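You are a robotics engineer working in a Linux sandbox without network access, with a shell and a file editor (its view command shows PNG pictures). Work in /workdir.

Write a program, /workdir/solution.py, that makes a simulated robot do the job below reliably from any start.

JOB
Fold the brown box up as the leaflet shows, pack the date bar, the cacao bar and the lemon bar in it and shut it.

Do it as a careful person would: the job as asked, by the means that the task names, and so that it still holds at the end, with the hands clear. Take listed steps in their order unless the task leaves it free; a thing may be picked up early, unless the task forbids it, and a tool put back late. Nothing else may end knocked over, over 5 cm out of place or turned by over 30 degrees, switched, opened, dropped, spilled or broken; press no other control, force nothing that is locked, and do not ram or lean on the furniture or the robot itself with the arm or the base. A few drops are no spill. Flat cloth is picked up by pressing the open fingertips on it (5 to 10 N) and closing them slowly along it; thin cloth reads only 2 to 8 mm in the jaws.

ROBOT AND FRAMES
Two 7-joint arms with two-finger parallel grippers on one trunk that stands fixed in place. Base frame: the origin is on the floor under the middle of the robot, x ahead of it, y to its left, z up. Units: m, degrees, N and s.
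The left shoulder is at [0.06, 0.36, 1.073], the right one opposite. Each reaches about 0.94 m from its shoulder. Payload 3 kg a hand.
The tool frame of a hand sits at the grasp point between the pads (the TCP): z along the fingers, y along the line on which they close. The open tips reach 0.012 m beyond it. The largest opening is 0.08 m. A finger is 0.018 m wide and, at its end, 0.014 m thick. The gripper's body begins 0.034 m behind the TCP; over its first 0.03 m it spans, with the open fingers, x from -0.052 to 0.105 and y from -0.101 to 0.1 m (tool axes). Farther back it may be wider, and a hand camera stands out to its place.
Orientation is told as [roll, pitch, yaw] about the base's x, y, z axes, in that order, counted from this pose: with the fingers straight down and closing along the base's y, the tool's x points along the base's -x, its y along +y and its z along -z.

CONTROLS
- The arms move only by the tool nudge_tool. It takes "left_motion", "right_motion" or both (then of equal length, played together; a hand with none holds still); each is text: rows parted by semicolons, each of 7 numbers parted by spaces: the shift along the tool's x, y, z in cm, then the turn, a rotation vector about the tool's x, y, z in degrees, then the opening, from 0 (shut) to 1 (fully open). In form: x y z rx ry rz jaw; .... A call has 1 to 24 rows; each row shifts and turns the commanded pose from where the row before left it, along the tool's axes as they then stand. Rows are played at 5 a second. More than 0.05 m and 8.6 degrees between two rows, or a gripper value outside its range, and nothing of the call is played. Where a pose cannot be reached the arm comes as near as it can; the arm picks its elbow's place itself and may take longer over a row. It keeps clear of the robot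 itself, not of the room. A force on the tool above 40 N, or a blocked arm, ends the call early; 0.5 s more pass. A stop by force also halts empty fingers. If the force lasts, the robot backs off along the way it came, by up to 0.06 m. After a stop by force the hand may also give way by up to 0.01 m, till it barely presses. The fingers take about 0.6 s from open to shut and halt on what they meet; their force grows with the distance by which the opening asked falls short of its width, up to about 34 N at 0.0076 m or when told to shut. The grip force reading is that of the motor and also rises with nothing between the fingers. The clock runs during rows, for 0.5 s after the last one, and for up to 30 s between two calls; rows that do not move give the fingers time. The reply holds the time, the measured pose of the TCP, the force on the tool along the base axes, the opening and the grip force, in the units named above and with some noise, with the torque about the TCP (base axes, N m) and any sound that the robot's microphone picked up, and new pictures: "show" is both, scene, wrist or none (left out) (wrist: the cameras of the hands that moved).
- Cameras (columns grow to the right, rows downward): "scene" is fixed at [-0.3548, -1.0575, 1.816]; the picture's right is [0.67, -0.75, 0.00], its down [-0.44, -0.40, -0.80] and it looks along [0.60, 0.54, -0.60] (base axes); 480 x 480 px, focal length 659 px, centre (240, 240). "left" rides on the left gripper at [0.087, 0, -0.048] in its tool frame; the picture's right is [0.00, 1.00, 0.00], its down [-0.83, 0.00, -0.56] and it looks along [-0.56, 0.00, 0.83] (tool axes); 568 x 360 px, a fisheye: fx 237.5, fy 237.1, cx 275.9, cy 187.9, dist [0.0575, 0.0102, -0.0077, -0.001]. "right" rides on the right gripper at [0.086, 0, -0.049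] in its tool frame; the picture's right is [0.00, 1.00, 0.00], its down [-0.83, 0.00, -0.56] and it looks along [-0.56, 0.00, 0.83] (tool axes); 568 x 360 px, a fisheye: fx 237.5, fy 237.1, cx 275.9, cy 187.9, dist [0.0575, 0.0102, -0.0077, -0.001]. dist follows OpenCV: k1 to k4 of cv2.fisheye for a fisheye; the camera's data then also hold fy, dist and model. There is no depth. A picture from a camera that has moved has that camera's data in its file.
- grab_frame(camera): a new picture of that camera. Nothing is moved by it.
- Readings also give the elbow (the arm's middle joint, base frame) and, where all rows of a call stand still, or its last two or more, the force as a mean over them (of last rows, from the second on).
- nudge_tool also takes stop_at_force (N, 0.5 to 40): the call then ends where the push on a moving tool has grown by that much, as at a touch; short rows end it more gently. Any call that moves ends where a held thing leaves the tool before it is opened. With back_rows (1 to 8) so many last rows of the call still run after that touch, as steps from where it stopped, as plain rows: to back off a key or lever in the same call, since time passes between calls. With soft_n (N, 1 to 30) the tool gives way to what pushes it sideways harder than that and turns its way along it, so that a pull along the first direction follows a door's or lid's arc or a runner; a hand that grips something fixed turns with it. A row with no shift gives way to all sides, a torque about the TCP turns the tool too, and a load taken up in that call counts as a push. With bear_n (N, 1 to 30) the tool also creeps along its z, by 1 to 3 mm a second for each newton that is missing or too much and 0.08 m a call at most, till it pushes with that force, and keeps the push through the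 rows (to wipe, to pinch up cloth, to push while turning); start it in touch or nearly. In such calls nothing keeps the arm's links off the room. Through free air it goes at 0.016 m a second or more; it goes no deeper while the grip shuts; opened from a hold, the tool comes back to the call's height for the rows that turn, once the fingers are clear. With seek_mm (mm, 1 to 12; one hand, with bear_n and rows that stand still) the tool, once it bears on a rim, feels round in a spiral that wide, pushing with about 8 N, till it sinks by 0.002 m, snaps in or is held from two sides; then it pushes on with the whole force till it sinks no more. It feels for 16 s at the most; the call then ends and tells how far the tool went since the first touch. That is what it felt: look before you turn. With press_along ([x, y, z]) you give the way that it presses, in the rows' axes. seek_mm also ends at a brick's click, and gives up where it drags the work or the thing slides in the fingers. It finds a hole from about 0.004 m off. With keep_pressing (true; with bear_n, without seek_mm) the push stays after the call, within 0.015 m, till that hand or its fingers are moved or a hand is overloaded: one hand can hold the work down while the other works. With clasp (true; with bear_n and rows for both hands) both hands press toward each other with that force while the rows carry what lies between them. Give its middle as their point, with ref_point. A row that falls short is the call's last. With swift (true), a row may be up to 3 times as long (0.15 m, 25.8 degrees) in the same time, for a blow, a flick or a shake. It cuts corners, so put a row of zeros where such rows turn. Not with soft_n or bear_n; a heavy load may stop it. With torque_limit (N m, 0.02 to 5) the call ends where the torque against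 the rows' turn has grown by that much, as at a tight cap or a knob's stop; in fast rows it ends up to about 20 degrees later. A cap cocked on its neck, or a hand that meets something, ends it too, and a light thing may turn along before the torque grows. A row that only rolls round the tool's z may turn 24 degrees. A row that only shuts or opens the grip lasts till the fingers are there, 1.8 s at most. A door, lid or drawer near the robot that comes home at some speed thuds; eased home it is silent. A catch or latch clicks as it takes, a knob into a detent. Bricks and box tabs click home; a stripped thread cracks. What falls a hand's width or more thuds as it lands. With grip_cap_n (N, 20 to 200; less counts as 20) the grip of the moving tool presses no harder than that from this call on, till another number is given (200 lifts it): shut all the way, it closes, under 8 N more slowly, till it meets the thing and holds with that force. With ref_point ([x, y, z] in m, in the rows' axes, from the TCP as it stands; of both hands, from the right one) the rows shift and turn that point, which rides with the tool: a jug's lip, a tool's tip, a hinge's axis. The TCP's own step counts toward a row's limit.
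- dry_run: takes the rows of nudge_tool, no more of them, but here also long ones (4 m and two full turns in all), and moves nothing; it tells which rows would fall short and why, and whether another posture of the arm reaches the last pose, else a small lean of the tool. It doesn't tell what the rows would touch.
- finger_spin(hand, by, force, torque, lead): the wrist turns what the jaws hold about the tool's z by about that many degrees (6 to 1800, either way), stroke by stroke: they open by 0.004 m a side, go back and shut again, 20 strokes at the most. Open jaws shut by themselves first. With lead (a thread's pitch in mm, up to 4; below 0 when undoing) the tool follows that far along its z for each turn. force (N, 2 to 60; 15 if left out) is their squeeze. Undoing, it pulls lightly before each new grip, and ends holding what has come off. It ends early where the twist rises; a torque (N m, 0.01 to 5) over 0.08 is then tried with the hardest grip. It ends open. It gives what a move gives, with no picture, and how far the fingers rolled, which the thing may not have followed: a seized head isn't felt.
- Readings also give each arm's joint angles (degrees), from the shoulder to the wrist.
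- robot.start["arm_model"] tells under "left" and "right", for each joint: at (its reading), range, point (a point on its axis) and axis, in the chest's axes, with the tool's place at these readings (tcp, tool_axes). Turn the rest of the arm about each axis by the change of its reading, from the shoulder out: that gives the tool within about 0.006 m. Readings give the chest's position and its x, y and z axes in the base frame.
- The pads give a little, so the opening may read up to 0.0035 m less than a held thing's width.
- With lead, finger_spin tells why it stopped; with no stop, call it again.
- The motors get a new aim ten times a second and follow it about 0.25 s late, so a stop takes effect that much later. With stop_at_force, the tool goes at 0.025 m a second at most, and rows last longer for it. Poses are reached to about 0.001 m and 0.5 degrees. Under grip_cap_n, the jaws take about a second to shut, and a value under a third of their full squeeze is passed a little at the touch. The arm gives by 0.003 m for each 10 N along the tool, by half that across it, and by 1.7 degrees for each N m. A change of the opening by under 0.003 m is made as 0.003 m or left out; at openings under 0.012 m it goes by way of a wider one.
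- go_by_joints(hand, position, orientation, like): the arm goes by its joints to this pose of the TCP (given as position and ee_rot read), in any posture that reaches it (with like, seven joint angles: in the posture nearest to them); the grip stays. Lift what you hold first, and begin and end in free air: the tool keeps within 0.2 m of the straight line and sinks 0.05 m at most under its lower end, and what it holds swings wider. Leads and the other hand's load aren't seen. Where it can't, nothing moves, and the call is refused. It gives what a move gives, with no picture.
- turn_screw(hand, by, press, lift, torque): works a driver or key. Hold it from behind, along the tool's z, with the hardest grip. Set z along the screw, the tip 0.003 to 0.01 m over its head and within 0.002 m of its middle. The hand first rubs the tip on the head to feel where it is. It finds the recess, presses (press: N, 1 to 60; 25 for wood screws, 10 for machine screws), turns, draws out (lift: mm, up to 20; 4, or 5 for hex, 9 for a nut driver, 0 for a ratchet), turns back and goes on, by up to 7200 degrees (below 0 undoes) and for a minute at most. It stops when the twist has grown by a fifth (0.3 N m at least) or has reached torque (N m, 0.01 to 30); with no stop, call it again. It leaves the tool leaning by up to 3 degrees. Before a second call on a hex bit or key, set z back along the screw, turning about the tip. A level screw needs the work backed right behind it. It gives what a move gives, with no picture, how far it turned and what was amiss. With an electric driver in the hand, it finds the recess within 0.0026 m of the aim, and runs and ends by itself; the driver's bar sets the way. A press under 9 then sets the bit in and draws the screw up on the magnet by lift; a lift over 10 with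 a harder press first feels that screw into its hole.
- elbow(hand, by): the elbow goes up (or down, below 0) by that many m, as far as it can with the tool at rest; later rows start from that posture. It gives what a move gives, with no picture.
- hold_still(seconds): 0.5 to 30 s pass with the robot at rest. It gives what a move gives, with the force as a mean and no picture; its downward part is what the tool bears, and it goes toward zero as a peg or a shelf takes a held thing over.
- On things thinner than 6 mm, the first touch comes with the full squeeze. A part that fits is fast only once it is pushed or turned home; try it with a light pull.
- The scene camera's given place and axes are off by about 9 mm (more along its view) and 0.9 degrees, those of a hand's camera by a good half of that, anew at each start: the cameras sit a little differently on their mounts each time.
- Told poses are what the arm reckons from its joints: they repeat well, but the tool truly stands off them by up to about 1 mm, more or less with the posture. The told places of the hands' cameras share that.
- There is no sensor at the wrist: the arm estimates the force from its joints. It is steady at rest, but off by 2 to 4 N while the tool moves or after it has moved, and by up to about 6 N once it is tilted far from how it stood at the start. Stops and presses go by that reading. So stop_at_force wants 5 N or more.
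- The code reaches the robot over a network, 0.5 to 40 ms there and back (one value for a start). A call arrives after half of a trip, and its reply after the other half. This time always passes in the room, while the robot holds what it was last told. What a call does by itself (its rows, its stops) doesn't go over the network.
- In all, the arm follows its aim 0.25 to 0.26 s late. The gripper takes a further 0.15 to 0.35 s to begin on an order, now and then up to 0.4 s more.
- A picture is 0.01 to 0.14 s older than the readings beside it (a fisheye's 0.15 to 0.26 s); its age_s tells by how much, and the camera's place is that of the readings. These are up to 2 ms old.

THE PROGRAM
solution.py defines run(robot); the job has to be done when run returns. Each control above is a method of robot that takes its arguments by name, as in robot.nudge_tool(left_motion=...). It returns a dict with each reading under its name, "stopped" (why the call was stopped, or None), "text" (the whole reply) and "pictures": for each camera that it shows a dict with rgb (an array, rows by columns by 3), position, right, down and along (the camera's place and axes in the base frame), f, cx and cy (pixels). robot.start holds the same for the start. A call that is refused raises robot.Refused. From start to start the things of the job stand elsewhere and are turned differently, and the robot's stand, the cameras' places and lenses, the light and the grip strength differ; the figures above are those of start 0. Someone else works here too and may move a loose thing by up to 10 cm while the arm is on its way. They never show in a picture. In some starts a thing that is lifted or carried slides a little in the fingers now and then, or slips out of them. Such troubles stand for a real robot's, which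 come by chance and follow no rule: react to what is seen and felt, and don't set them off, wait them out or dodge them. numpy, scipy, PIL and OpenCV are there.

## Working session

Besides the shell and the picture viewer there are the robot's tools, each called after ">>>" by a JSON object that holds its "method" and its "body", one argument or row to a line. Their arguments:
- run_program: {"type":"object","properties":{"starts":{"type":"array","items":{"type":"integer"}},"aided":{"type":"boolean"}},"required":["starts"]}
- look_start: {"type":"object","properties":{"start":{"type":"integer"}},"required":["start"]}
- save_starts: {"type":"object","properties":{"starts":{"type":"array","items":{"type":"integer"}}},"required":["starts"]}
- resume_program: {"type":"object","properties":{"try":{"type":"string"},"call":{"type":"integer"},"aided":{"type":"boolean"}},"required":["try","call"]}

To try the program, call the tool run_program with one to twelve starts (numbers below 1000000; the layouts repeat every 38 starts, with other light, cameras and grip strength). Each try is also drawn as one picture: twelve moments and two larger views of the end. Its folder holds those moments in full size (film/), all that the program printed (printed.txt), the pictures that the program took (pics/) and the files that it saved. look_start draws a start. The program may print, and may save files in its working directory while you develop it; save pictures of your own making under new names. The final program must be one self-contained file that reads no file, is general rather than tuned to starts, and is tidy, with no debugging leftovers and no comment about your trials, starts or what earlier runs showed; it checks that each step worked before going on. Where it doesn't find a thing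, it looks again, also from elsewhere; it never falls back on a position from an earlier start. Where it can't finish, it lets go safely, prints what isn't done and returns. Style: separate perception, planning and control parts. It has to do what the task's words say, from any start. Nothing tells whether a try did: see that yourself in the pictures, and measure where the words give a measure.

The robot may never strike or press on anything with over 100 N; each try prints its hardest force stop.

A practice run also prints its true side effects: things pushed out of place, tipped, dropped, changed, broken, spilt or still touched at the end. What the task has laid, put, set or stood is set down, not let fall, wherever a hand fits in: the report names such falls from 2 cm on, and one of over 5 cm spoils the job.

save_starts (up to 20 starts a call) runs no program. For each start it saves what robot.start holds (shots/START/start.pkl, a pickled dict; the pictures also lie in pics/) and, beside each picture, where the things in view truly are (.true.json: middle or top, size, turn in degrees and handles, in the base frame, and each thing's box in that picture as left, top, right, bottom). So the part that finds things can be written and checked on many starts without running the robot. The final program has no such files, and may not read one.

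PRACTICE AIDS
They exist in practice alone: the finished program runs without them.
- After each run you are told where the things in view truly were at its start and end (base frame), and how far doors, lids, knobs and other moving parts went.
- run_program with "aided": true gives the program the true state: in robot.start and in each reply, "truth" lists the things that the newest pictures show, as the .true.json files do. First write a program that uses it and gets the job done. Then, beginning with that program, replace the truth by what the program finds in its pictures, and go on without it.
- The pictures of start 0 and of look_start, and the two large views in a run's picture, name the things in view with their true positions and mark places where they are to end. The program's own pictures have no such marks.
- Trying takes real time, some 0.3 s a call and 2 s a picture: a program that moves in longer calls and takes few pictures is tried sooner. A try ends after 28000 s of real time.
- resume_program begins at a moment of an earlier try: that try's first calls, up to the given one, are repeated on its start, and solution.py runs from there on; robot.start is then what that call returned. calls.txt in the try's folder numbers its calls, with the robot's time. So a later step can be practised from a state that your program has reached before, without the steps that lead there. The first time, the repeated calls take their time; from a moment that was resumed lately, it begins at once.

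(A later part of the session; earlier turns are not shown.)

View /workdir/dev/v/sc0.png

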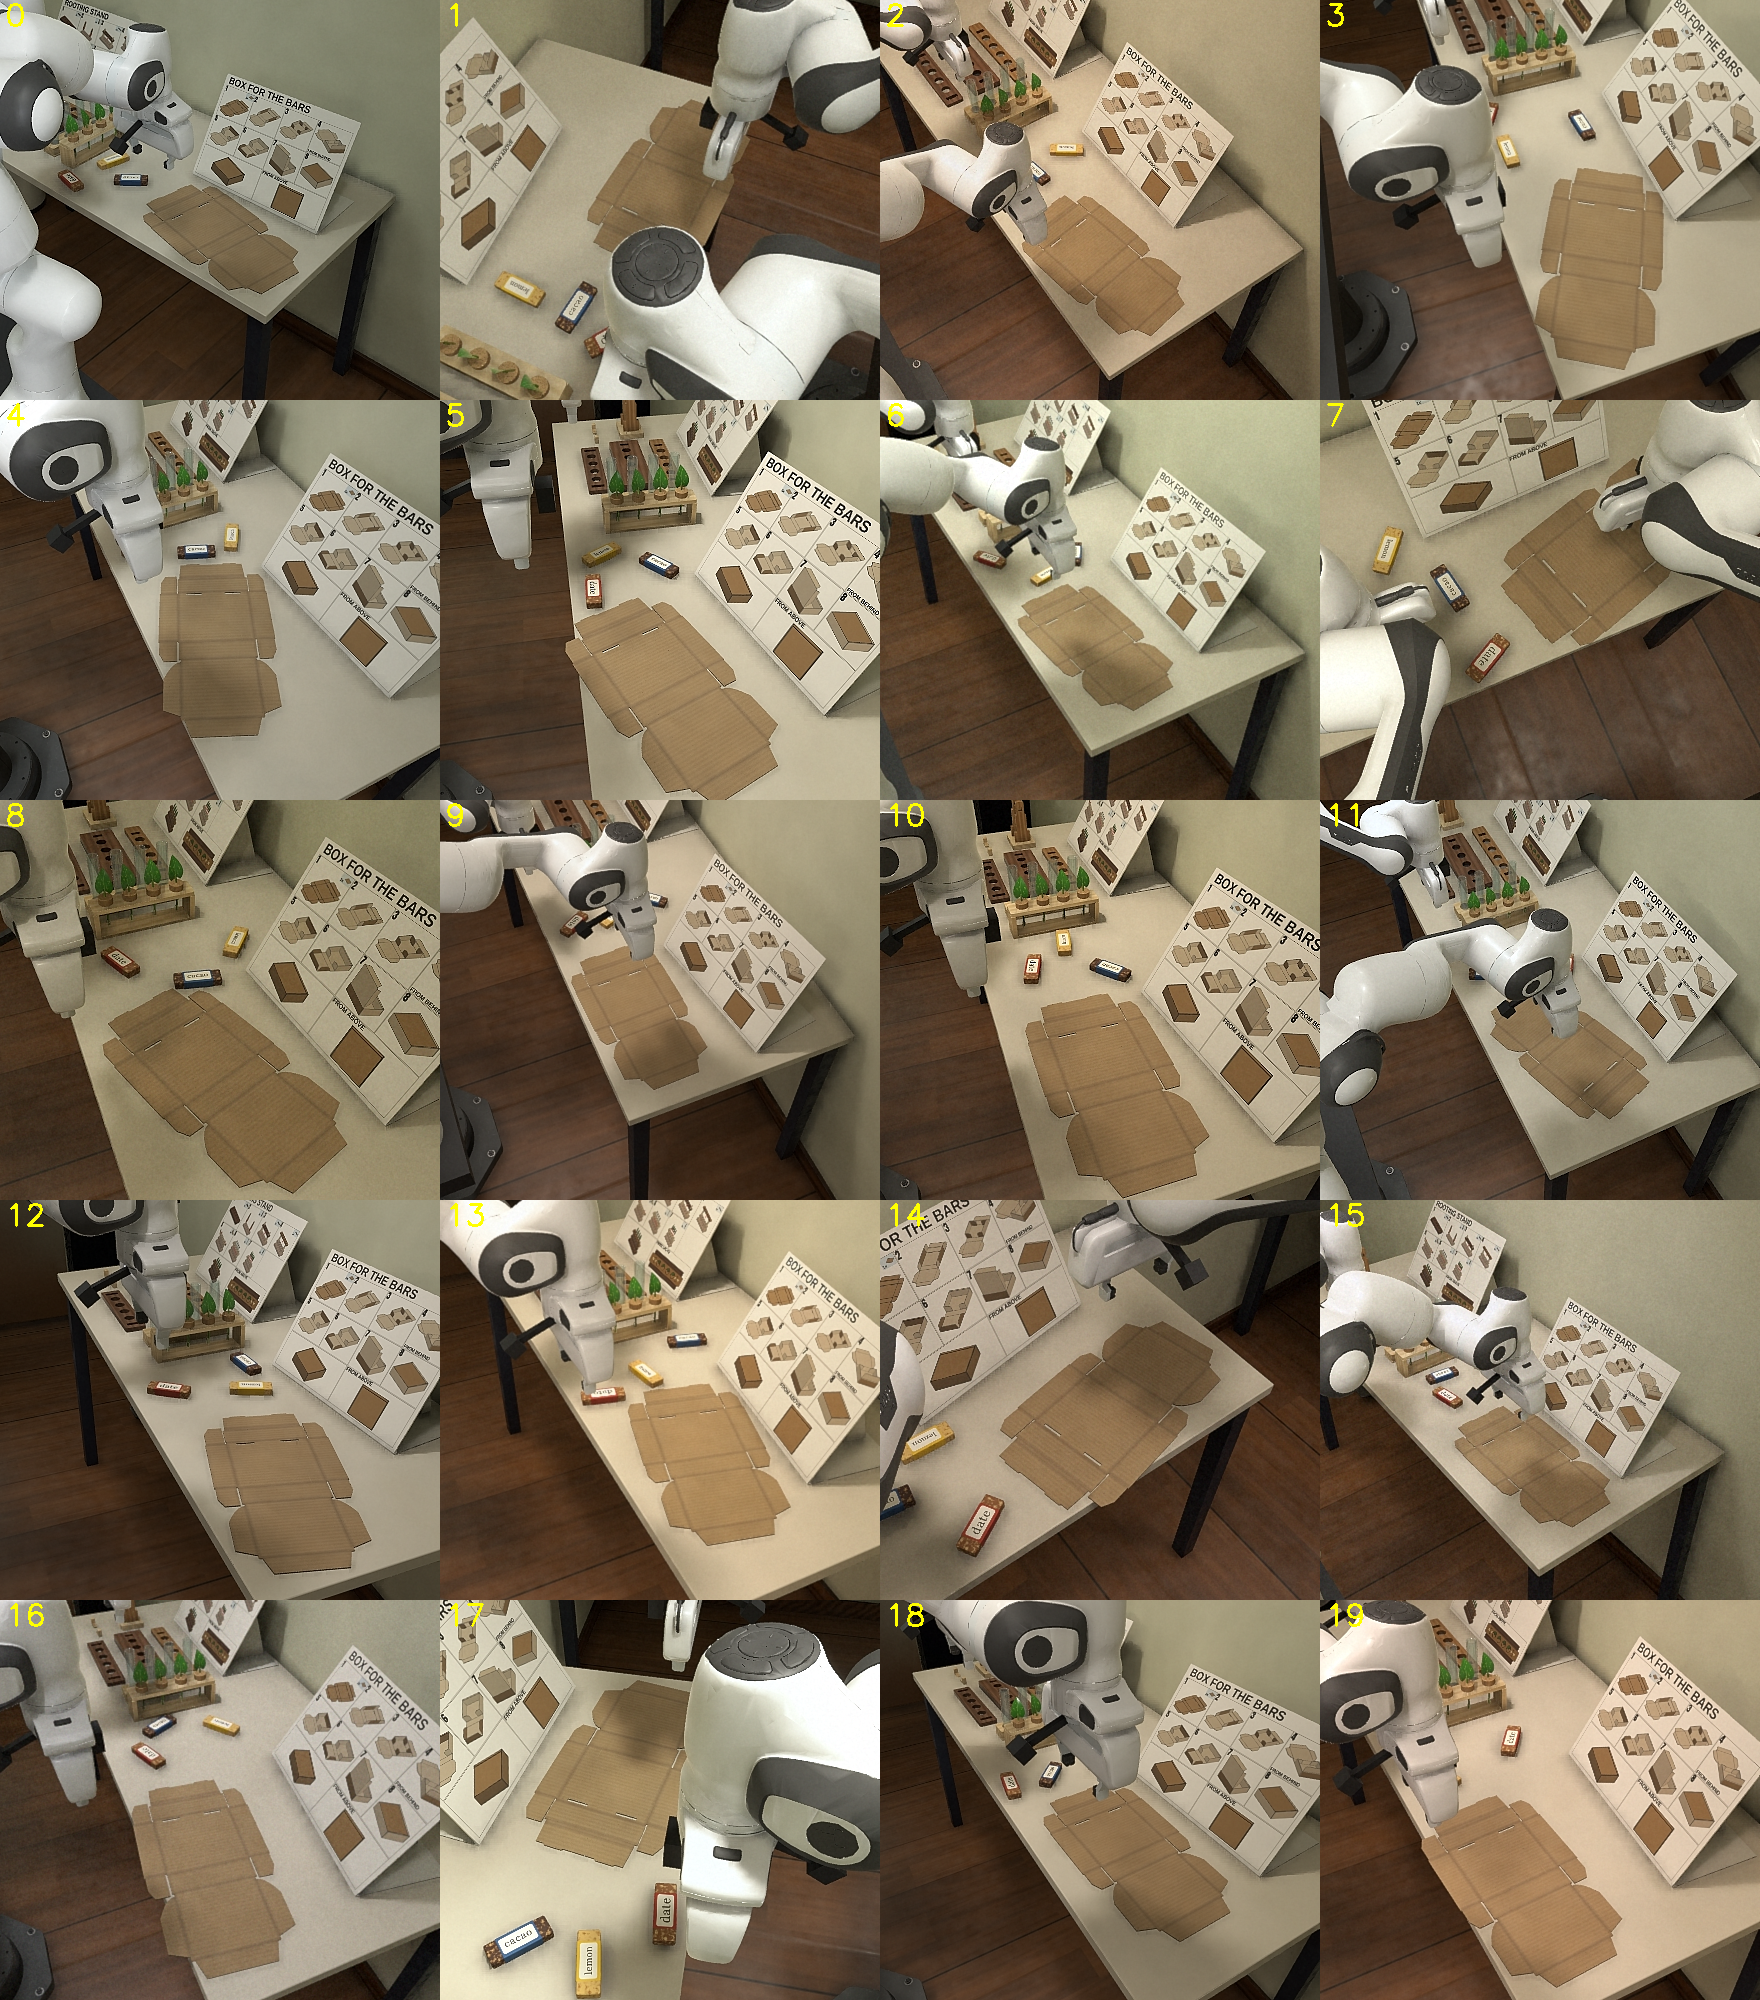

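View /workdir/dev/v/sc20.png

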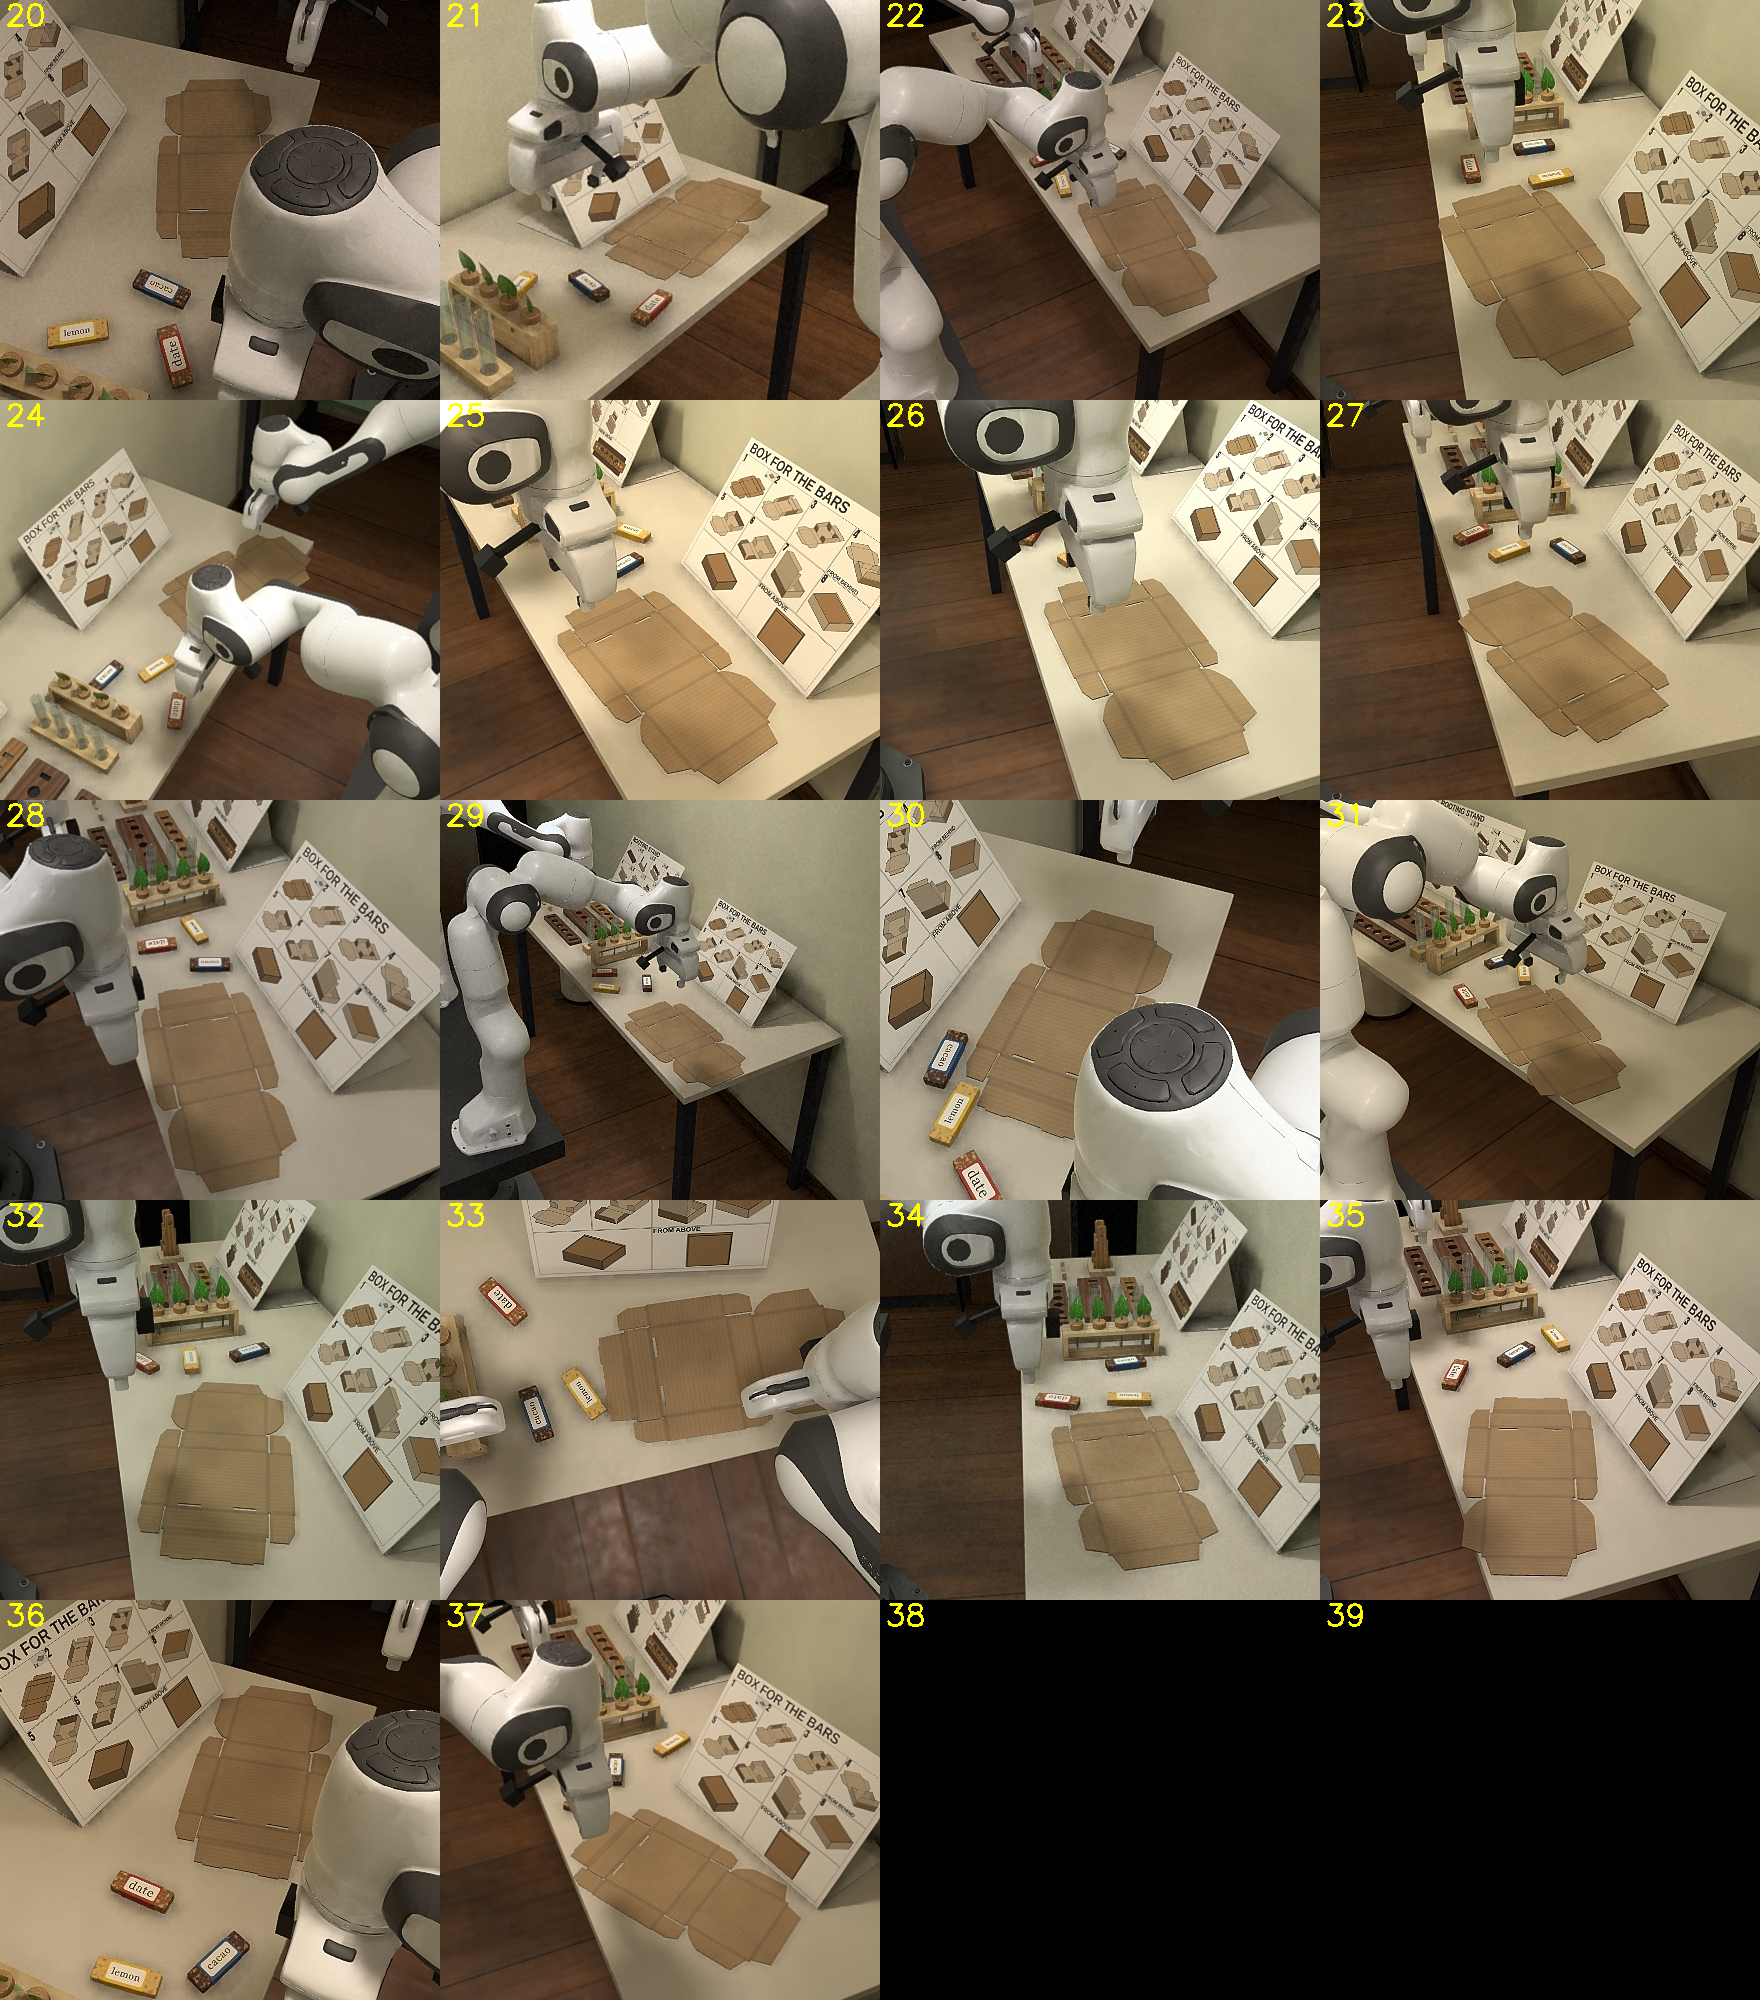

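```bash
cd /workdir; python3 - <<'E'
import json,glob,numpy as np,collections
A=collections.defaultdict(list)
for s in range(38):
    T={}
    for c in ['scene','right','left']:
        for t in json.load(open(f'shots/{s}/pics/000_{c}.true.json'))['things']:
            if 'box' in t['name']: T[t['name']]=t
    b=T['brown box']; y=np.radians(b['yaw']); R=np.array([[np.cos(y),-np.sin(y),0],[np.sin(y),np.cos(y),0],[0,0,1]])
    c=np.array(b['centre'])
    for n,t in T.items():
        if 'pivot' in t:
            A[n].append(np.r_[R.T@(np.array(t['centre'])-c),R.T@(np.array(t['pivot'])-c),R.T@np.array(t['axis']),R.T@(np.array(t.get('handles',[c])[0])-c),t['shut_open']])
        elif 'top' in t: A[n].append(R.T@(np.array(t['top'])-c))
np.set_printoptions(precision=4,suppress=True,linewidth=200)
for n,v in A.items(): print(n,len(v),np.mean(v,0))
E
python3 - <<'E'
import pickle,numpy as np
for s in range(38):
    d=pickle.load(open(f'/workdir/shots/{s}/start.pkl','rb'))
    print(s,d['left_position'],d['right_position'],d['chest position'],d['arm_model']['left']['point'][0],d['pictures']['right']['f'],d['pictures']['right']['cx'],d['pictures']['right']['cy'],d['pictures']['scene']['position'])
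E
```

```text
brown box inside 38 [-0.0001  0.0015  0.002 ]
brown box right back ear 33 [ 0.1027  0.0926  0.      0.1035  0.0683  0.      1.0007  0.0012  0.      0.0987  0.1107  0.     90.      0.    ]
brown box right side 32 [ 0.1031  0.      0.      0.0813 -0.      0.      0.0015 -1.0008  0.      0.      0.      0.     90.      0.    ]
brown box right lid wing 24 [ 0.0929  0.184   0.      0.0768  0.1814  0.      0.0008 -1.0009  0.      0.1039  0.1935  0.     90.      0.    ]
brown box right front ear 16 [ 0.1033 -0.0951  0.      0.1039 -0.0678  0.     -1.0006 -0.0034  0.      0.099  -0.116   0.     90.      0.    ]
brown box back wall 25 [-0.0004  0.0932  0.     -0.0003  0.0715  0.      1.0007  0.0022  0.      0.      0.      0.     90.      0.    ]
brown box front wall 12 [ 0.0004 -0.0934  0.      0.     -0.0717  0.     -1.0007 -0.0033  0.      0.      0.      0.     90.      0.    ]
brown box wall top 6 [-0.0001 -0.1182  0.      0.0002 -0.115   0.     -1.0025 -0.0003  0.      0.      0.      0.     90.      0.    ]
brown box inner wall 5 [-0.     -0.1427  0.     -0.     -0.1215  0.     -1.0026  0.0023  0.     -0.0003 -0.1557  0.     90.      0.    ]
brown box lid 15 [-0.0001  0.1812  0.     -0.0002  0.1146  0.      1.0008  0.0007  0.      0.      0.      0.     90.      0.    ]
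brown box left side 5 [-0.1031 -0.0003  0.     -0.0816 -0.0001  0.     -0.0025  1.0018  0.      0.      0.      0.     90.      0.    ]
brown box left back ear 6 [-0.1032  0.0921  0.     -0.1038  0.0678  0.      1.0023  0.0029  0.     -0.0947  0.1106  0.     90.      0.    ]
brown box left front ear 3 [-0.1026 -0.0958  0.     -0.1032 -0.0687  0.     -1.0014 -0.0047  0.     -0.0934 -0.1165  0.     90.      0.    ]
brown box left lid wing 3 [-0.0935  0.1837  0.     -0.0775  0.1815  0.     -0.0031  1.0024  0.     -0.1044  0.1931  0.     90.      0.    ]
brown box lid flap 4 [-0.0007  0.2647  0.     -0.0003  0.2474  0.      1.0012  0.0013  0.     -0.0007  0.2746  0.     90.      0.    ]
0 [0.5168, 0.2045, 1.048] [0.4894, -0.2171, 1.0559] [0.0, -0.0, 1.0728] [0.06, 0.36, 0.0] 237.5 275.9 187.9 [-0.3548 -1.0575  1.816 ]
1 [0.5116, 0.2131, 0.9827] [0.5272, -0.1527, 0.9723] [0.0, -0.0001, 1.073] [0.06, 0.36, 0.0] 237.5 275.9 187.9 [0.4686 0.355  1.5742]
2 [0.5799, 0.255, 1.0777] [0.4965, -0.1961, 1.0096] [0.0001, 0.0001, 1.073] [0.06, 0.36, 0.0] 237.5 275.9 187.9 [ 0.1515 -0.9568  2.1879]
3 [0.5087, 0.1794, 1.0051] [0.4578, -0.3131, 0.9771] [0.0, -0.0, 1.0729] [0.06, 0.36, 0.0] 237.5 275.9 187.9 [ 0.4154 -0.7042  1.5917]
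4 [0.581, 0.155, 1.0339] [0.5154, -0.2233, 1.034] [0.0002, -0.0001, 1.0729] [0.06, 0.36, 0.0] 237.5 275.9 187.9 [ 0.4024 -0.7257  1.5015]
5 [0.5769, 0.3473, 1.0667] [0.4789, -0.0788, 1.0548] [-0.0002, -0.0003, 1.0731] [0.06, 0.36, 0.0] 237.5 275.9 187.9 [ 0.5383 -0.6547  1.4357]
6 [0.5274, 0.2099, 1.0764] [0.5726, -0.1677, 1.0389] [0.0001, 0.0001, 1.073] [0.06, 0.36, 0.0] 237.5 275.9 187.9 [ 0.1012 -1.1856  1.9426]
7 [0.6072, 0.203, 1.0301] [0.6363, -0.2491, 1.0112] [-0.0001, 0.0003, 1.073] [0.06, 0.36, 0.0] 237.5 275.9 187.9 [0.3694 0.0839 1.7647]
8 [0.5819, 0.2574, 1.0594] [0.512, -0.147, 0.989] [0.0001, 0.0, 1.0729] [0.06, 0.36, 0.0] 237.5 275.9 187.9 [ 0.483  -0.7034  1.4552]
9 [0.5133, 0.1613, 0.9944] [0.6261, -0.2725, 1.0768] [0.0001, 0.0001, 1.0728] [0.06, 0.36, 0.0] 237.5 275.9 187.9 [ 0.2785 -1.1712  2.1296]
10 [0.4791, 0.2171, 1.0206] [0.4944, -0.1903, 1.0061] [0.0001, 0.0, 1.0729] [0.06, 0.36, 0.0] 237.5 275.9 187.9 [ 0.4787 -0.7716  1.4215]
11 [0.5268, 0.291, 1.0361] [0.6174, -0.197, 1.0482] [-0.0001, -0.0003, 1.0729] [0.06, 0.36, 0.0] 237.5 275.9 187.9 [ 0.2335 -0.9578  2.1698]
12 [0.6394, 0.2087, 1.0793] [0.4728, -0.2721, 1.0721] [-0.0001, 0.0002, 1.0728] [0.06, 0.36, 0.0] 237.5 275.9 187.9 [ 0.2154 -1.146   1.4838]
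13 [0.5834, 0.1278, 1.0197] [0.4464, -0.3141, 1.0429] [0.0, -0.0003, 1.0729] [0.06, 0.36, 0.0] 237.5 275.9 187.9 [ 0.1777 -1.1064  1.6153]
14 [0.6112, 0.2333, 1.02] [0.6325, -0.2194, 1.0609] [-0.0, 0.0, 1.0731] [0.06, 0.36, 0.0] 237.5 275.9 187.9 [0.186  0.2032 1.5614]
15 [0.4856, 0.1851, 1.0267] [0.6426, -0.2548, 0.9793] [0.0001, -0.0, 1.073] [0.06, 0.36, 0.0] 237.5 275.9 187.9 [-0.0342 -1.1833  1.9086]
16 [0.6301, 0.2174, 1.0183] [0.4311, -0.2774, 0.9813] [-0.0001, 0.0, 1.073] [0.06, 0.36, 0.0] 237.5 275.9 187.9 [ 0.4128 -0.8291  1.46  ]
17 [0.5136, 0.1528, 1.016] [0.5997, -0.2701, 1.0008] [0.0001, -0.0001, 1.0731] [0.06, 0.36, 0.0] 237.5 275.9 187.9 [0.5371 0.4635 1.51  ]
18 [0.526, 0.1225, 1.0516] [0.5493, -0.361, 1.0342] [0.0, -0.0001, 1.073] [0.06, 0.36, 0.0] 237.5 275.9 187.9 [ 0.285  -0.8033  1.3961]
19 [0.5578, 0.266, 0.9843] [0.473, -0.2694, 1.0583] [-0.0001, 0.0002, 1.073] [0.06, 0.36, 0.0] 237.5 275.9 187.9 [ 0.2756 -0.9262  1.6929]
20 [0.5053, 0.2731, 1.0463] [0.561, -0.2391, 1.0023] [0.0, 0.0, 1.073] [0.06, 0.36, 0.0] 237.5 275.9 187.9 [0.5008 0.4758 1.5735]
21 [0.631, 0.2141, 1.0404] [0.5299, -0.2549, 1.0103] [0.0001, -0.0, 1.073] [0.06, 0.36, 0.0] 237.5 275.9 187.9 [-0.0147  0.7961  1.5089]
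22 [0.6141, 0.3039, 0.9907] [0.5054, -0.2519, 1.0229] [-0.0, -0.0001, 1.073] [0.06, 0.36, 0.0] 237.5 275.9 187.9 [ 0.03   -1.1376  1.9989]
23 [0.5341, 0.1993, 0.9869] [0.6053, -0.2132, 1.0268] [-0.0001, -0.0, 1.073] [0.06, 0.36, 0.0] 237.5 275.9 187.9 [ 0.5118 -0.8116  1.3706]
24 [0.4909, 0.2009, 1.0221] [0.6078, -0.2985, 0.9777] [-0.0001, 0.0, 1.0729] [0.06, 0.36, 0.0] 237.5 275.9 187.9 [0.1339 0.8447 2.1329]
25 [0.6168, 0.1648, 1.0771] [0.5464, -0.2908, 1.0184] [-0.0002, 0.0, 1.0729] [0.06, 0.36, 0.0] 237.5 275.9 187.9 [ 0.3765 -0.7801  1.4412]
26 [0.5866, 0.211, 0.9899] [0.5741, -0.3612, 0.992] [0.0002, -0.0002, 1.073] [0.06, 0.36, 0.0] 237.5 275.9 187.9 [ 0.4356 -0.8347  1.3751]
27 [0.5031, 0.196, 1.0002] [0.5943, -0.2703, 1.0559] [0.0, 0.0001, 1.0731] [0.06, 0.36, 0.0] 237.5 275.9 187.9 [ 0.3743 -1.1211  1.5425]
28 [0.4976, 0.2541, 0.972] [0.4946, -0.2041, 1.01] [0.0001, 0.0, 1.073] [0.06, 0.36, 0.0] 237.5 275.9 187.9 [ 0.473  -0.6185  1.5373]
29 [0.5522, 0.1976, 1.0723] [0.5642, -0.3622, 1.0631] [0.0001, 0.0, 1.0728] [0.06, 0.36, 0.0] 237.5 275.9 187.9 [-0.3029 -1.6713  2.0276]
30 [0.5167, 0.2495, 0.9984] [0.6582, -0.2146, 1.0547] [-0.0001, -0.0001, 1.073] [0.06, 0.36, 0.0] 237.5 275.9 187.9 [0.4998 0.418  1.5316]
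31 [0.5735, 0.2283, 1.0285] [0.5783, -0.2969, 1.0051] [0.0001, -0.0, 1.073] [0.06, 0.36, 0.0] 237.5 275.9 187.9 [-0.2887 -1.1085  1.7692]
32 [0.5402, 0.2518, 1.0778] [0.5538, -0.2499, 0.9954] [0.0001, -0.0, 1.073] [0.06, 0.36, 0.0] 237.5 275.9 187.9 [ 0.5366 -0.824   1.3486]
33 [0.6272, 0.164, 1.0333] [0.5762, -0.3156, 1.0176] [-0.0, 0.0001, 1.0731] [0.06, 0.36, 0.0] 237.5 275.9 187.9 [ 0.4983 -0.0591  1.7445]
34 [0.5066, 0.1639, 1.0333] [0.5546, -0.3117, 1.0054] [0.0002, 0.0001, 1.073] [0.06, 0.36, 0.0] 237.5 275.9 187.9 [ 0.5727 -1.2251  1.4933]
35 [0.5972, 0.1979, 1.0017] [0.4542, -0.2763, 1.0005] [-0.0, 0.0001, 1.073] [0.06, 0.36, 0.0] 237.5 275.9 187.9 [ 0.3835 -1.1539  1.6302]
36 [0.4696, 0.2396, 1.024] [0.5119, -0.2518, 1.0382] [0.0, -0.0, 1.0729] [0.06, 0.36, 0.0] 237.5 275.9 187.9 [0.4775 0.4933 1.5318]
37 [0.5825, 0.2955, 1.0238] [0.52, -0.1947, 1.038] [0.0001, -0.0001, 1.0729] [0.06, 0.36, 0.0] 237.5 275.9 187.9 [ 0.3487 -0.8604  1.7732]
```

```bash
cd /workdir; cat > dev/lib0.py <<'E'
import numpy as np, pickle
from scipy.spatial.transform import Rotation as Rot
R0=np.diag([-1.,1,-1])
def rot_of(r): return Rot.from_euler('xyz',r,degrees=True).as_matrix()@R0
def frame(z,x):
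    z=np.array(z,float); z/=np.linalg.norm(z); x=np.array(x,float); x-=z*(x@z); x/=np.linalg.norm(x)
    return np.c_[x,np.cross(z,x),z]
class B:
    def __init__(s,robot):
        s.r=robot; s.last=robot.start; s.jaw={h:min(1,s.last[h+'_opening']/0.08) for h in('left','right')}; s.n=0
    def pose(s,h): return np.array(s.last[h+'_position']),rot_of(s.last[h+'_ee_rot'])
    def go(s,h,p,R=None,jaw=None,step=0.03,ang=8,**kw):
        p0,Ra=s.pose(h); p=np.array(p,float); R=Ra if R is None else R
        if jaw is not None: s.jaw[h]=jaw
        rv=Rot.from_matrix(Ra.T@R).as_rotvec()
        n=int(max(1,np.ceil(np.linalg.norm(p-p0)/step),np.ceil(np.degrees(np.linalg.norm(rv))/ang)))
        rows=[];Rc=Ra
        for i in range(n):
            d=Rc.T@(p-p0)/n*100; w=np.degrees(rv)/n
            rows.append(' '.join('%.4f'%v for v in [*d,*w,s.jaw[h]])); Rc=Rc@Rot.from_rotvec(rv/n).as_matrix()
        for i in range(0,n,24):
            s.last=s.r.nudge_tool(**{h+'_motion':';'.join(rows[i:i+24])},**kw)
            if s.last['stopped']: print('STOP',s.last['stopped']); break
        return s.last
    def snap(s,cam,name):
        r=s.r.grab_frame(camera=cam); pickle.dump(r,open(name+'.pkl','wb')); return r
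E
cat dev/lib0.py > solution.py; cat >> solution.py <<'E'
def run(robot):
    b=B(robot)
    print(robot.start.keys())
    for t in robot.start.get('truth',[]): print(t)
    def camto(h,cp,look,down):
        look=np.array(look,float);look/=np.linalg.norm(look)
        d=np.array(down,float); d-=look*(d@look); d/=np.linalg.norm(d)
        C=np.c_[np.cross(d,look),d,look]
        Ct=np.array([[0,1,0],[-.8277,0,-.5613],[-.5613,0,.8277]]).T
        R=C@Ct.T
        return b.go(h,np.array(cp)-R@np.array([.087,0,-.048]),R)
    r=camto('right',[0.68,-0.25,1.0],[0,0,-1],[1,0,0]); print(r['text']); r=b.snap('right','top'); print(r.keys(), r['text'])
    for i,(y,z) in enumerate([(-0.2,1.0),(-0.08,1.0),(-0.3,1.0)]):
        r=camto('right',[0.76,y,z+0.03],[1,0,-0.5],[0,0,1]); print(r['text']); b.snap('right','leaf%d'%i)
    b.snap('scene','sc')
E
```

```text
(no output)
```

>>> {"method": "run_program", "body": {
  "starts": [26],
  "aided": true
}}

```text
start 26: the program ran to its end; ended at 8 s after 9 calls; force stops 0; side effects: none; picture: runs/003_start26/film.png
truly, at the start (base frame, m): brown box middle [0.698, -0.225, 0.741], turned -176.0 degrees; date bar middle [0.605, 0.133, 0.749], turned 147.0 degrees; brown box inside top [0.698, -0.227, 0.743], turned -176.0 degrees; cacao bar middle [0.747, 0.153, 0.749], turned 119.0 degrees; lemon bar middle [0.68, 0.022, 0.749], turned 116.0 degrees; pothos cutting middle [0.669, 0.235, 0.824], turned -20.0 degrees; pothos cutting middle [0.723, 0.235, 0.824], turned 20.0 degrees; glass tube middle [0.669, 0.325, 0.813], turned -90.0 degrees; pothos cutting middle [0.777, 0.235, 0.824], turned -5.0 degrees; glass tube middle [0.723, 0.325, 0.813], turned -90.0 degrees; brown box right back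 ear middle [0.601, -0.324, 0.741], turned to 0.0 degrees (shut 90.0, open 0.0); brown box right lid wing middle [0.617, -0.415, 0.741], turned to 0.0 degrees (shut 90.0, open 0.0); cutting holder middle [0.75, 0.235, 0.777], turned -90.0 degrees; brown box right side middle [0.595, -0.232, 0.741], turned to 0.0 degrees (shut 90.0, open 0.0); brown box back wall middle [0.704, -0.318, 0.741], turned to -0.0 degrees (shut 90.0, open 0.0); glass tube middle [0.777, 0.325, 0.813], turned -90.0 degrees
truly, at the end (base frame, m): brown box middle [0.698, -0.225, 0.741], turned -176.0 degrees; date bar middle [0.605, 0.133, 0.749], turned 147.0 degrees; brown box inside top [0.698, -0.227, 0.743], turned -176.0 degrees; cacao bar middle [0.747, 0.153, 0.749], turned 119.0 degrees; lemon bar middle [0.68, 0.022, 0.749], turned 116.0 degrees; pothos cutting middle [0.669, 0.235, 0.824], turned -20.0 degrees; pothos cutting middle [0.723, 0.235, 0.824], turned 20.0 degrees; glass tube middle [0.669, 0.325, 0.813], turned -90.0 degrees; pothos cutting middle [0.777, 0.235, 0.824], turned -5.0 degrees; glass tube middle [0.723, 0.325, 0.813], turned -90.0 degrees; cutting holder middle [0.75, 0.235, 0.777], turned -90.0 degrees; glass tube middle [0.777, 0.325, 0.813], turned -90.0 degrees; brown box left back ear middle [0.806, -0.311, 0.741], turned to 0.0 degrees (shut 90.0, open 0.0); pothos cutting middle [0.831, 0.235, 0.824], turned 10.0 degrees; brown box left side middle [0.801, -0.218, 0.741], turned to 0.0 degrees (shut 90.0, open 0.0); tube holder middle [0.75, 0.325, 0.755], turned -90.0 degrees
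truly, parts that move: brown box right back ear turns from 90 (shut) to 0 (open) degrees: 0 at the start, 0 to 0 on the way, 0 at the end; brown box right lid wing turns from 90 (shut) to 0 (open) degrees: 0 at the start, 0 to 0 on the way, 0 at the end; brown box right side turns from 90 (shut) to 0 (open) degrees: 0 at the start, 0 to 0 on the way, 0 at the end; brown box back wall turns from 90 (shut) to 0 (open) degrees: -0 at the start, -0 to -0 on the way, -0 at the end; brown box left side turns from 90 (shut) to 0 (open) degrees: 0 at the start, 0 to 0 on the way, 0 at the end; brown box left back ear turns from 90 (shut) to 0 (open) degrees: 0 at the start, 0 to 0 on the way, 0 at the end; brown box front wall turns from 90 (shut) to 0 (open) degrees: -0 at the start, -0 to -0 on the way, -0 at the end; brown box left front ear turns from 90 (shut) to 0 (open) degrees: -0 at the start, -0 to -0 on the way, -0 at the end
, -220.0]
chest position: [0.0002, -0.0002, 1.073]
chest axes: [[1.0, 0.0, 0.0], [0.0, 1.0, 0.0], [0.0, 0.0, 1.0]]
dict_keys(['stopped', 'text', 'taken', 'truth', 'pictures']) taken
t: 4.4
left_position: [0.5865, 0.2108, 0.99]
left_ee_rot: [0.0, 0.0, 0.0]
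left_contact_force: [-0.4, 0.9, -0.5]
left_wrist_torque: [-0.01, -0.18, -0.03]
left_opening: 0.0799
left_grip_force: 0.1
left_joint angles: [10.9, 5.4, 5.0, 124.5, -0.6, 50.1, 16.2]
left_elbow: [0.1678, 0.3321, 1.3799]
right_position: [0.8592, -0.2007, 1.0292]
right_ee_rot: [0.0, -28.6, 0.3]
right_contact_force: [0.9, -0.6, -0.6]
right_wrist_torque: [-0.05, 0.11, 0.08]
right_opening: 0.0799
right_grip_force: 0.0
right_joint angles: [13.4, 38.2, -2.0, 78.6, -7.6, 35.3, 17.0]
right_elbow: [0.314, -0.3029, 1.2701]
right joints allow a turn about the tool's z of: [120.0, -250.0]
chest position: [0.0001, -0.0004, 1.073]
chest axes: [[1.0, 0.0001, 0.0001], [-0.0001, 1.0, 0.0002], [-0.0001, -0.0002, 1.0]]
t: 6.2
left_position: [0.5866, 0.2111, 0.99]
left_ee_rot: [0.0, 0.0, 0.0]
left_contact_force: [-0.2, 0.0, -0.9]
left_wrist_torque: [0.04, -0.24, 0.05]
left_opening: 0.0799
left_grip_force: 0.0
left_joint angles: [10.9, 5.4, 5.0, 124.5, -0.6, 50.1, 16.2]
left_elbow: [0.1678, 0.3321, 1.3799]
right_position: [0.8596, -0.0799, 1.031]
right_ee_rot: [0.2, -29.8, -0.4]
right_contact_force: [0.8, -1.0, 0.2]
right_wrist_torque: [0.16, 0.14, 0.11]
right_opening: 0.0799
right_grip_force: 0.1
right_joint angles: [23.3, 46.3, -4.3, 64.8, -11.0, 41.6, 27.9]
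right_elbow: [0.3241, -0.2532, 1.2319]
right joints allow a turn about the tool's z of: [100.0, -250.0]
chest position: [0.0003, -0.0002, 1.073]
chest axes: [[1.0, 0.0001, -0.0001], [-0.0001, 1.0, 0.0], [0.0001, 0.0, 1.0]]
t: 8.4
left_position: [0.5866, 0.211, 0.9899]
left_ee_rot: [0.0, 0.0, 0.0]
left_contact_force: [-0.1, 0.5, -1.2]
left_wrist_torque: [0.03, -0.22, -0.04]
left_opening: 0.0799
left_grip_force: 0.1
left_joint angles: [10.9, 5.4, 5.0, 124.5, -0.6, 50.1, 16.2]
left_elbow: [0.1678, 0.3321, 1.3799]
right_position: [0.8601, -0.2993, 1.0309]
right_ee_rot: [0.0, -29.3, 0.0]
right_contact_force: [0.5, 0.6, -1.1]
right_wrist_torque: [-0.11, 0.11, 0.03]
right_opening: 0.0799
right_grip_force: 0.1
right_joint angles: [4.7, 35.1, -0.2, 84.0, -4.1, 31.7, 7.5]
right_elbow: [0.3079, -0.34, 1.284]
right joints allow a turn about the tool's z of: [140.0, -240.0]
chest position: [0.0002, -0.0001, 1.073]
chest axes: [[1.0, 0.0, 0.0], [0.0, 1.0, -0.0001], [0.0, 0.0001, 1.0]]
```

```bash
cd /workdir; ls -R runs/003_start26; cat runs/003_start26/calls.txt; head -c 1500 runs/003_start26/printed.txt; python3 - <<'E'
import cv2,glob,numpy as np,pickle
import os
fs=glob.glob('runs/003_start26/**/*.pkl',recursive=True);print(fs)
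d=os.path.dirname(fs[0])
ims=[pickle.load(open(f'{d}/{n}.pkl','rb'))['pictures']['right']['rgb'][...,::-1] for n in['top','leaf0','leaf1','leaf2']]
cv2.imwrite('dev/v/a.png',cv2.resize(np.vstack([np.hstack([ims[0],ims[1][::-1,::-1]]),np.hstack([ims[2][::-1,::-1],ims[3][::-1,::-1]])]),None,fx=1.6,fy=1.6,interpolation=cv2.INTER_CUBIC))
E
```

```text
runs/003_start26:
calls.txt
film
film.png
leaf0.pkl
leaf1.pkl
leaf2.pkl
pics
printed.txt
sc.pkl
solution.py
top.pkl

runs/003_start26/film:
00_0s.png
01_0s.png
02_6s.png
03_6s.png
04_6s.png
05_6s.png
06_8s.png
07_8s.png
08_8s.png
09_8s.png
10_8s.png
11_8s.png

runs/003_start26/pics:
000_left.json
000_left.png
000_right.json
000_right.png
000_scene.json
000_scene.png
002_right.json
002_right.png
004_right.json
004_right.png
007_right.json
007_right.png
009_right.json
009_right.png
010_scene.json
010_scene.png
1 2.2 s nudge_tool
2 2.3 s grab_frame
3 4.4 s nudge_tool
4 4.4 s grab_frame
5 6.2 s nudge_tool
6 6.2 s grab_frame
7 8.4 s nudge_tool
8 8.4 s grab_frame
9 8.4 s grab_frame
dict_keys(['stopped', 'text', 't', 'left_position', 'left_ee_rot', 'left_contact_force', 'left_wrist_torque', 'left_opening', 'left_grip_force', 'left_joint angles', 'left_elbow', 'right_position', 'right_ee_rot', 'right_contact_force', 'right_wrist_torque', 'right_opening', 'right_grip_force', 'right_joint angles', 'right_elbow', 'chest position', 'chest axes', 'truth', 'pictures', 'arm_model'])
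{'name': 'brown box', 'centre': [0.698, -0.225, 0.741], 'size': [0.163, 0.143, 0.003], 'yaw': -176.0, 'tilt': 0, 'foot_top_z': [0.74, 0.743]}
{'name': 'date bar', 'centre': [0.605, 0.133, 0.749], 'size': [0.034, 0.095, 0.019], 'yaw': 147.0, 'tilt': 0, 'foot_top_z': [0.74, 0.759]}
{'name': 'brown box inside', 'top': [0.698, -0.227, 0.743], 'size': [0.136, 0.106], 'yaw': -176.0}
{'name': 'cacao bar', 'centre': [0.747, 0.153, 0.749], 'size': [0.034, 0.095, 0.019], 'yaw': 119.0, 'tilt': 0, 'foot_top_z': [0.74, 0.759]}
{'name': 'lemon bar', 'centre': [0.68, 0.022, 0.749], 'size': [0.034, 0.095, 0.019], 'yaw': 116.0, 'tilt': 0, 'foot_top_z': [0.74, 0.759]}
{'name': 'pothos cutting', 'centre': [0.669, 0.235, 0.824], 'size': [0.037, 0.032, 0.132], 'yaw': -20.0, 'tilt': 0, 'foot_top_z': [0.758, 0.89]}
{'name': 'pothos cutting', 'centre': [0.723, 0.235, 0.824], 'size': [0.037, 0.032, 0.132], 'yaw': 20.0, 'tilt': 0, 'foot_top_z': [0.758, 0.89]}
{'name': 'glass tube', 'centre': [0.669, 0.325, 0.813], 'size': [0.027, 0.027, 0.135], 'yaw': -90.0, 'tilt': 0, 'foot_top_z': [0.746, 0.881]}
{'name': '['runs/003_start26/sc.pkl', 'runs/003_start26/leaf2.pkl', 'runs/003_start26/leaf1.pkl', 'runs/003_start26/leaf0.pkl', 'runs/003_start26/top.pkl']
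```

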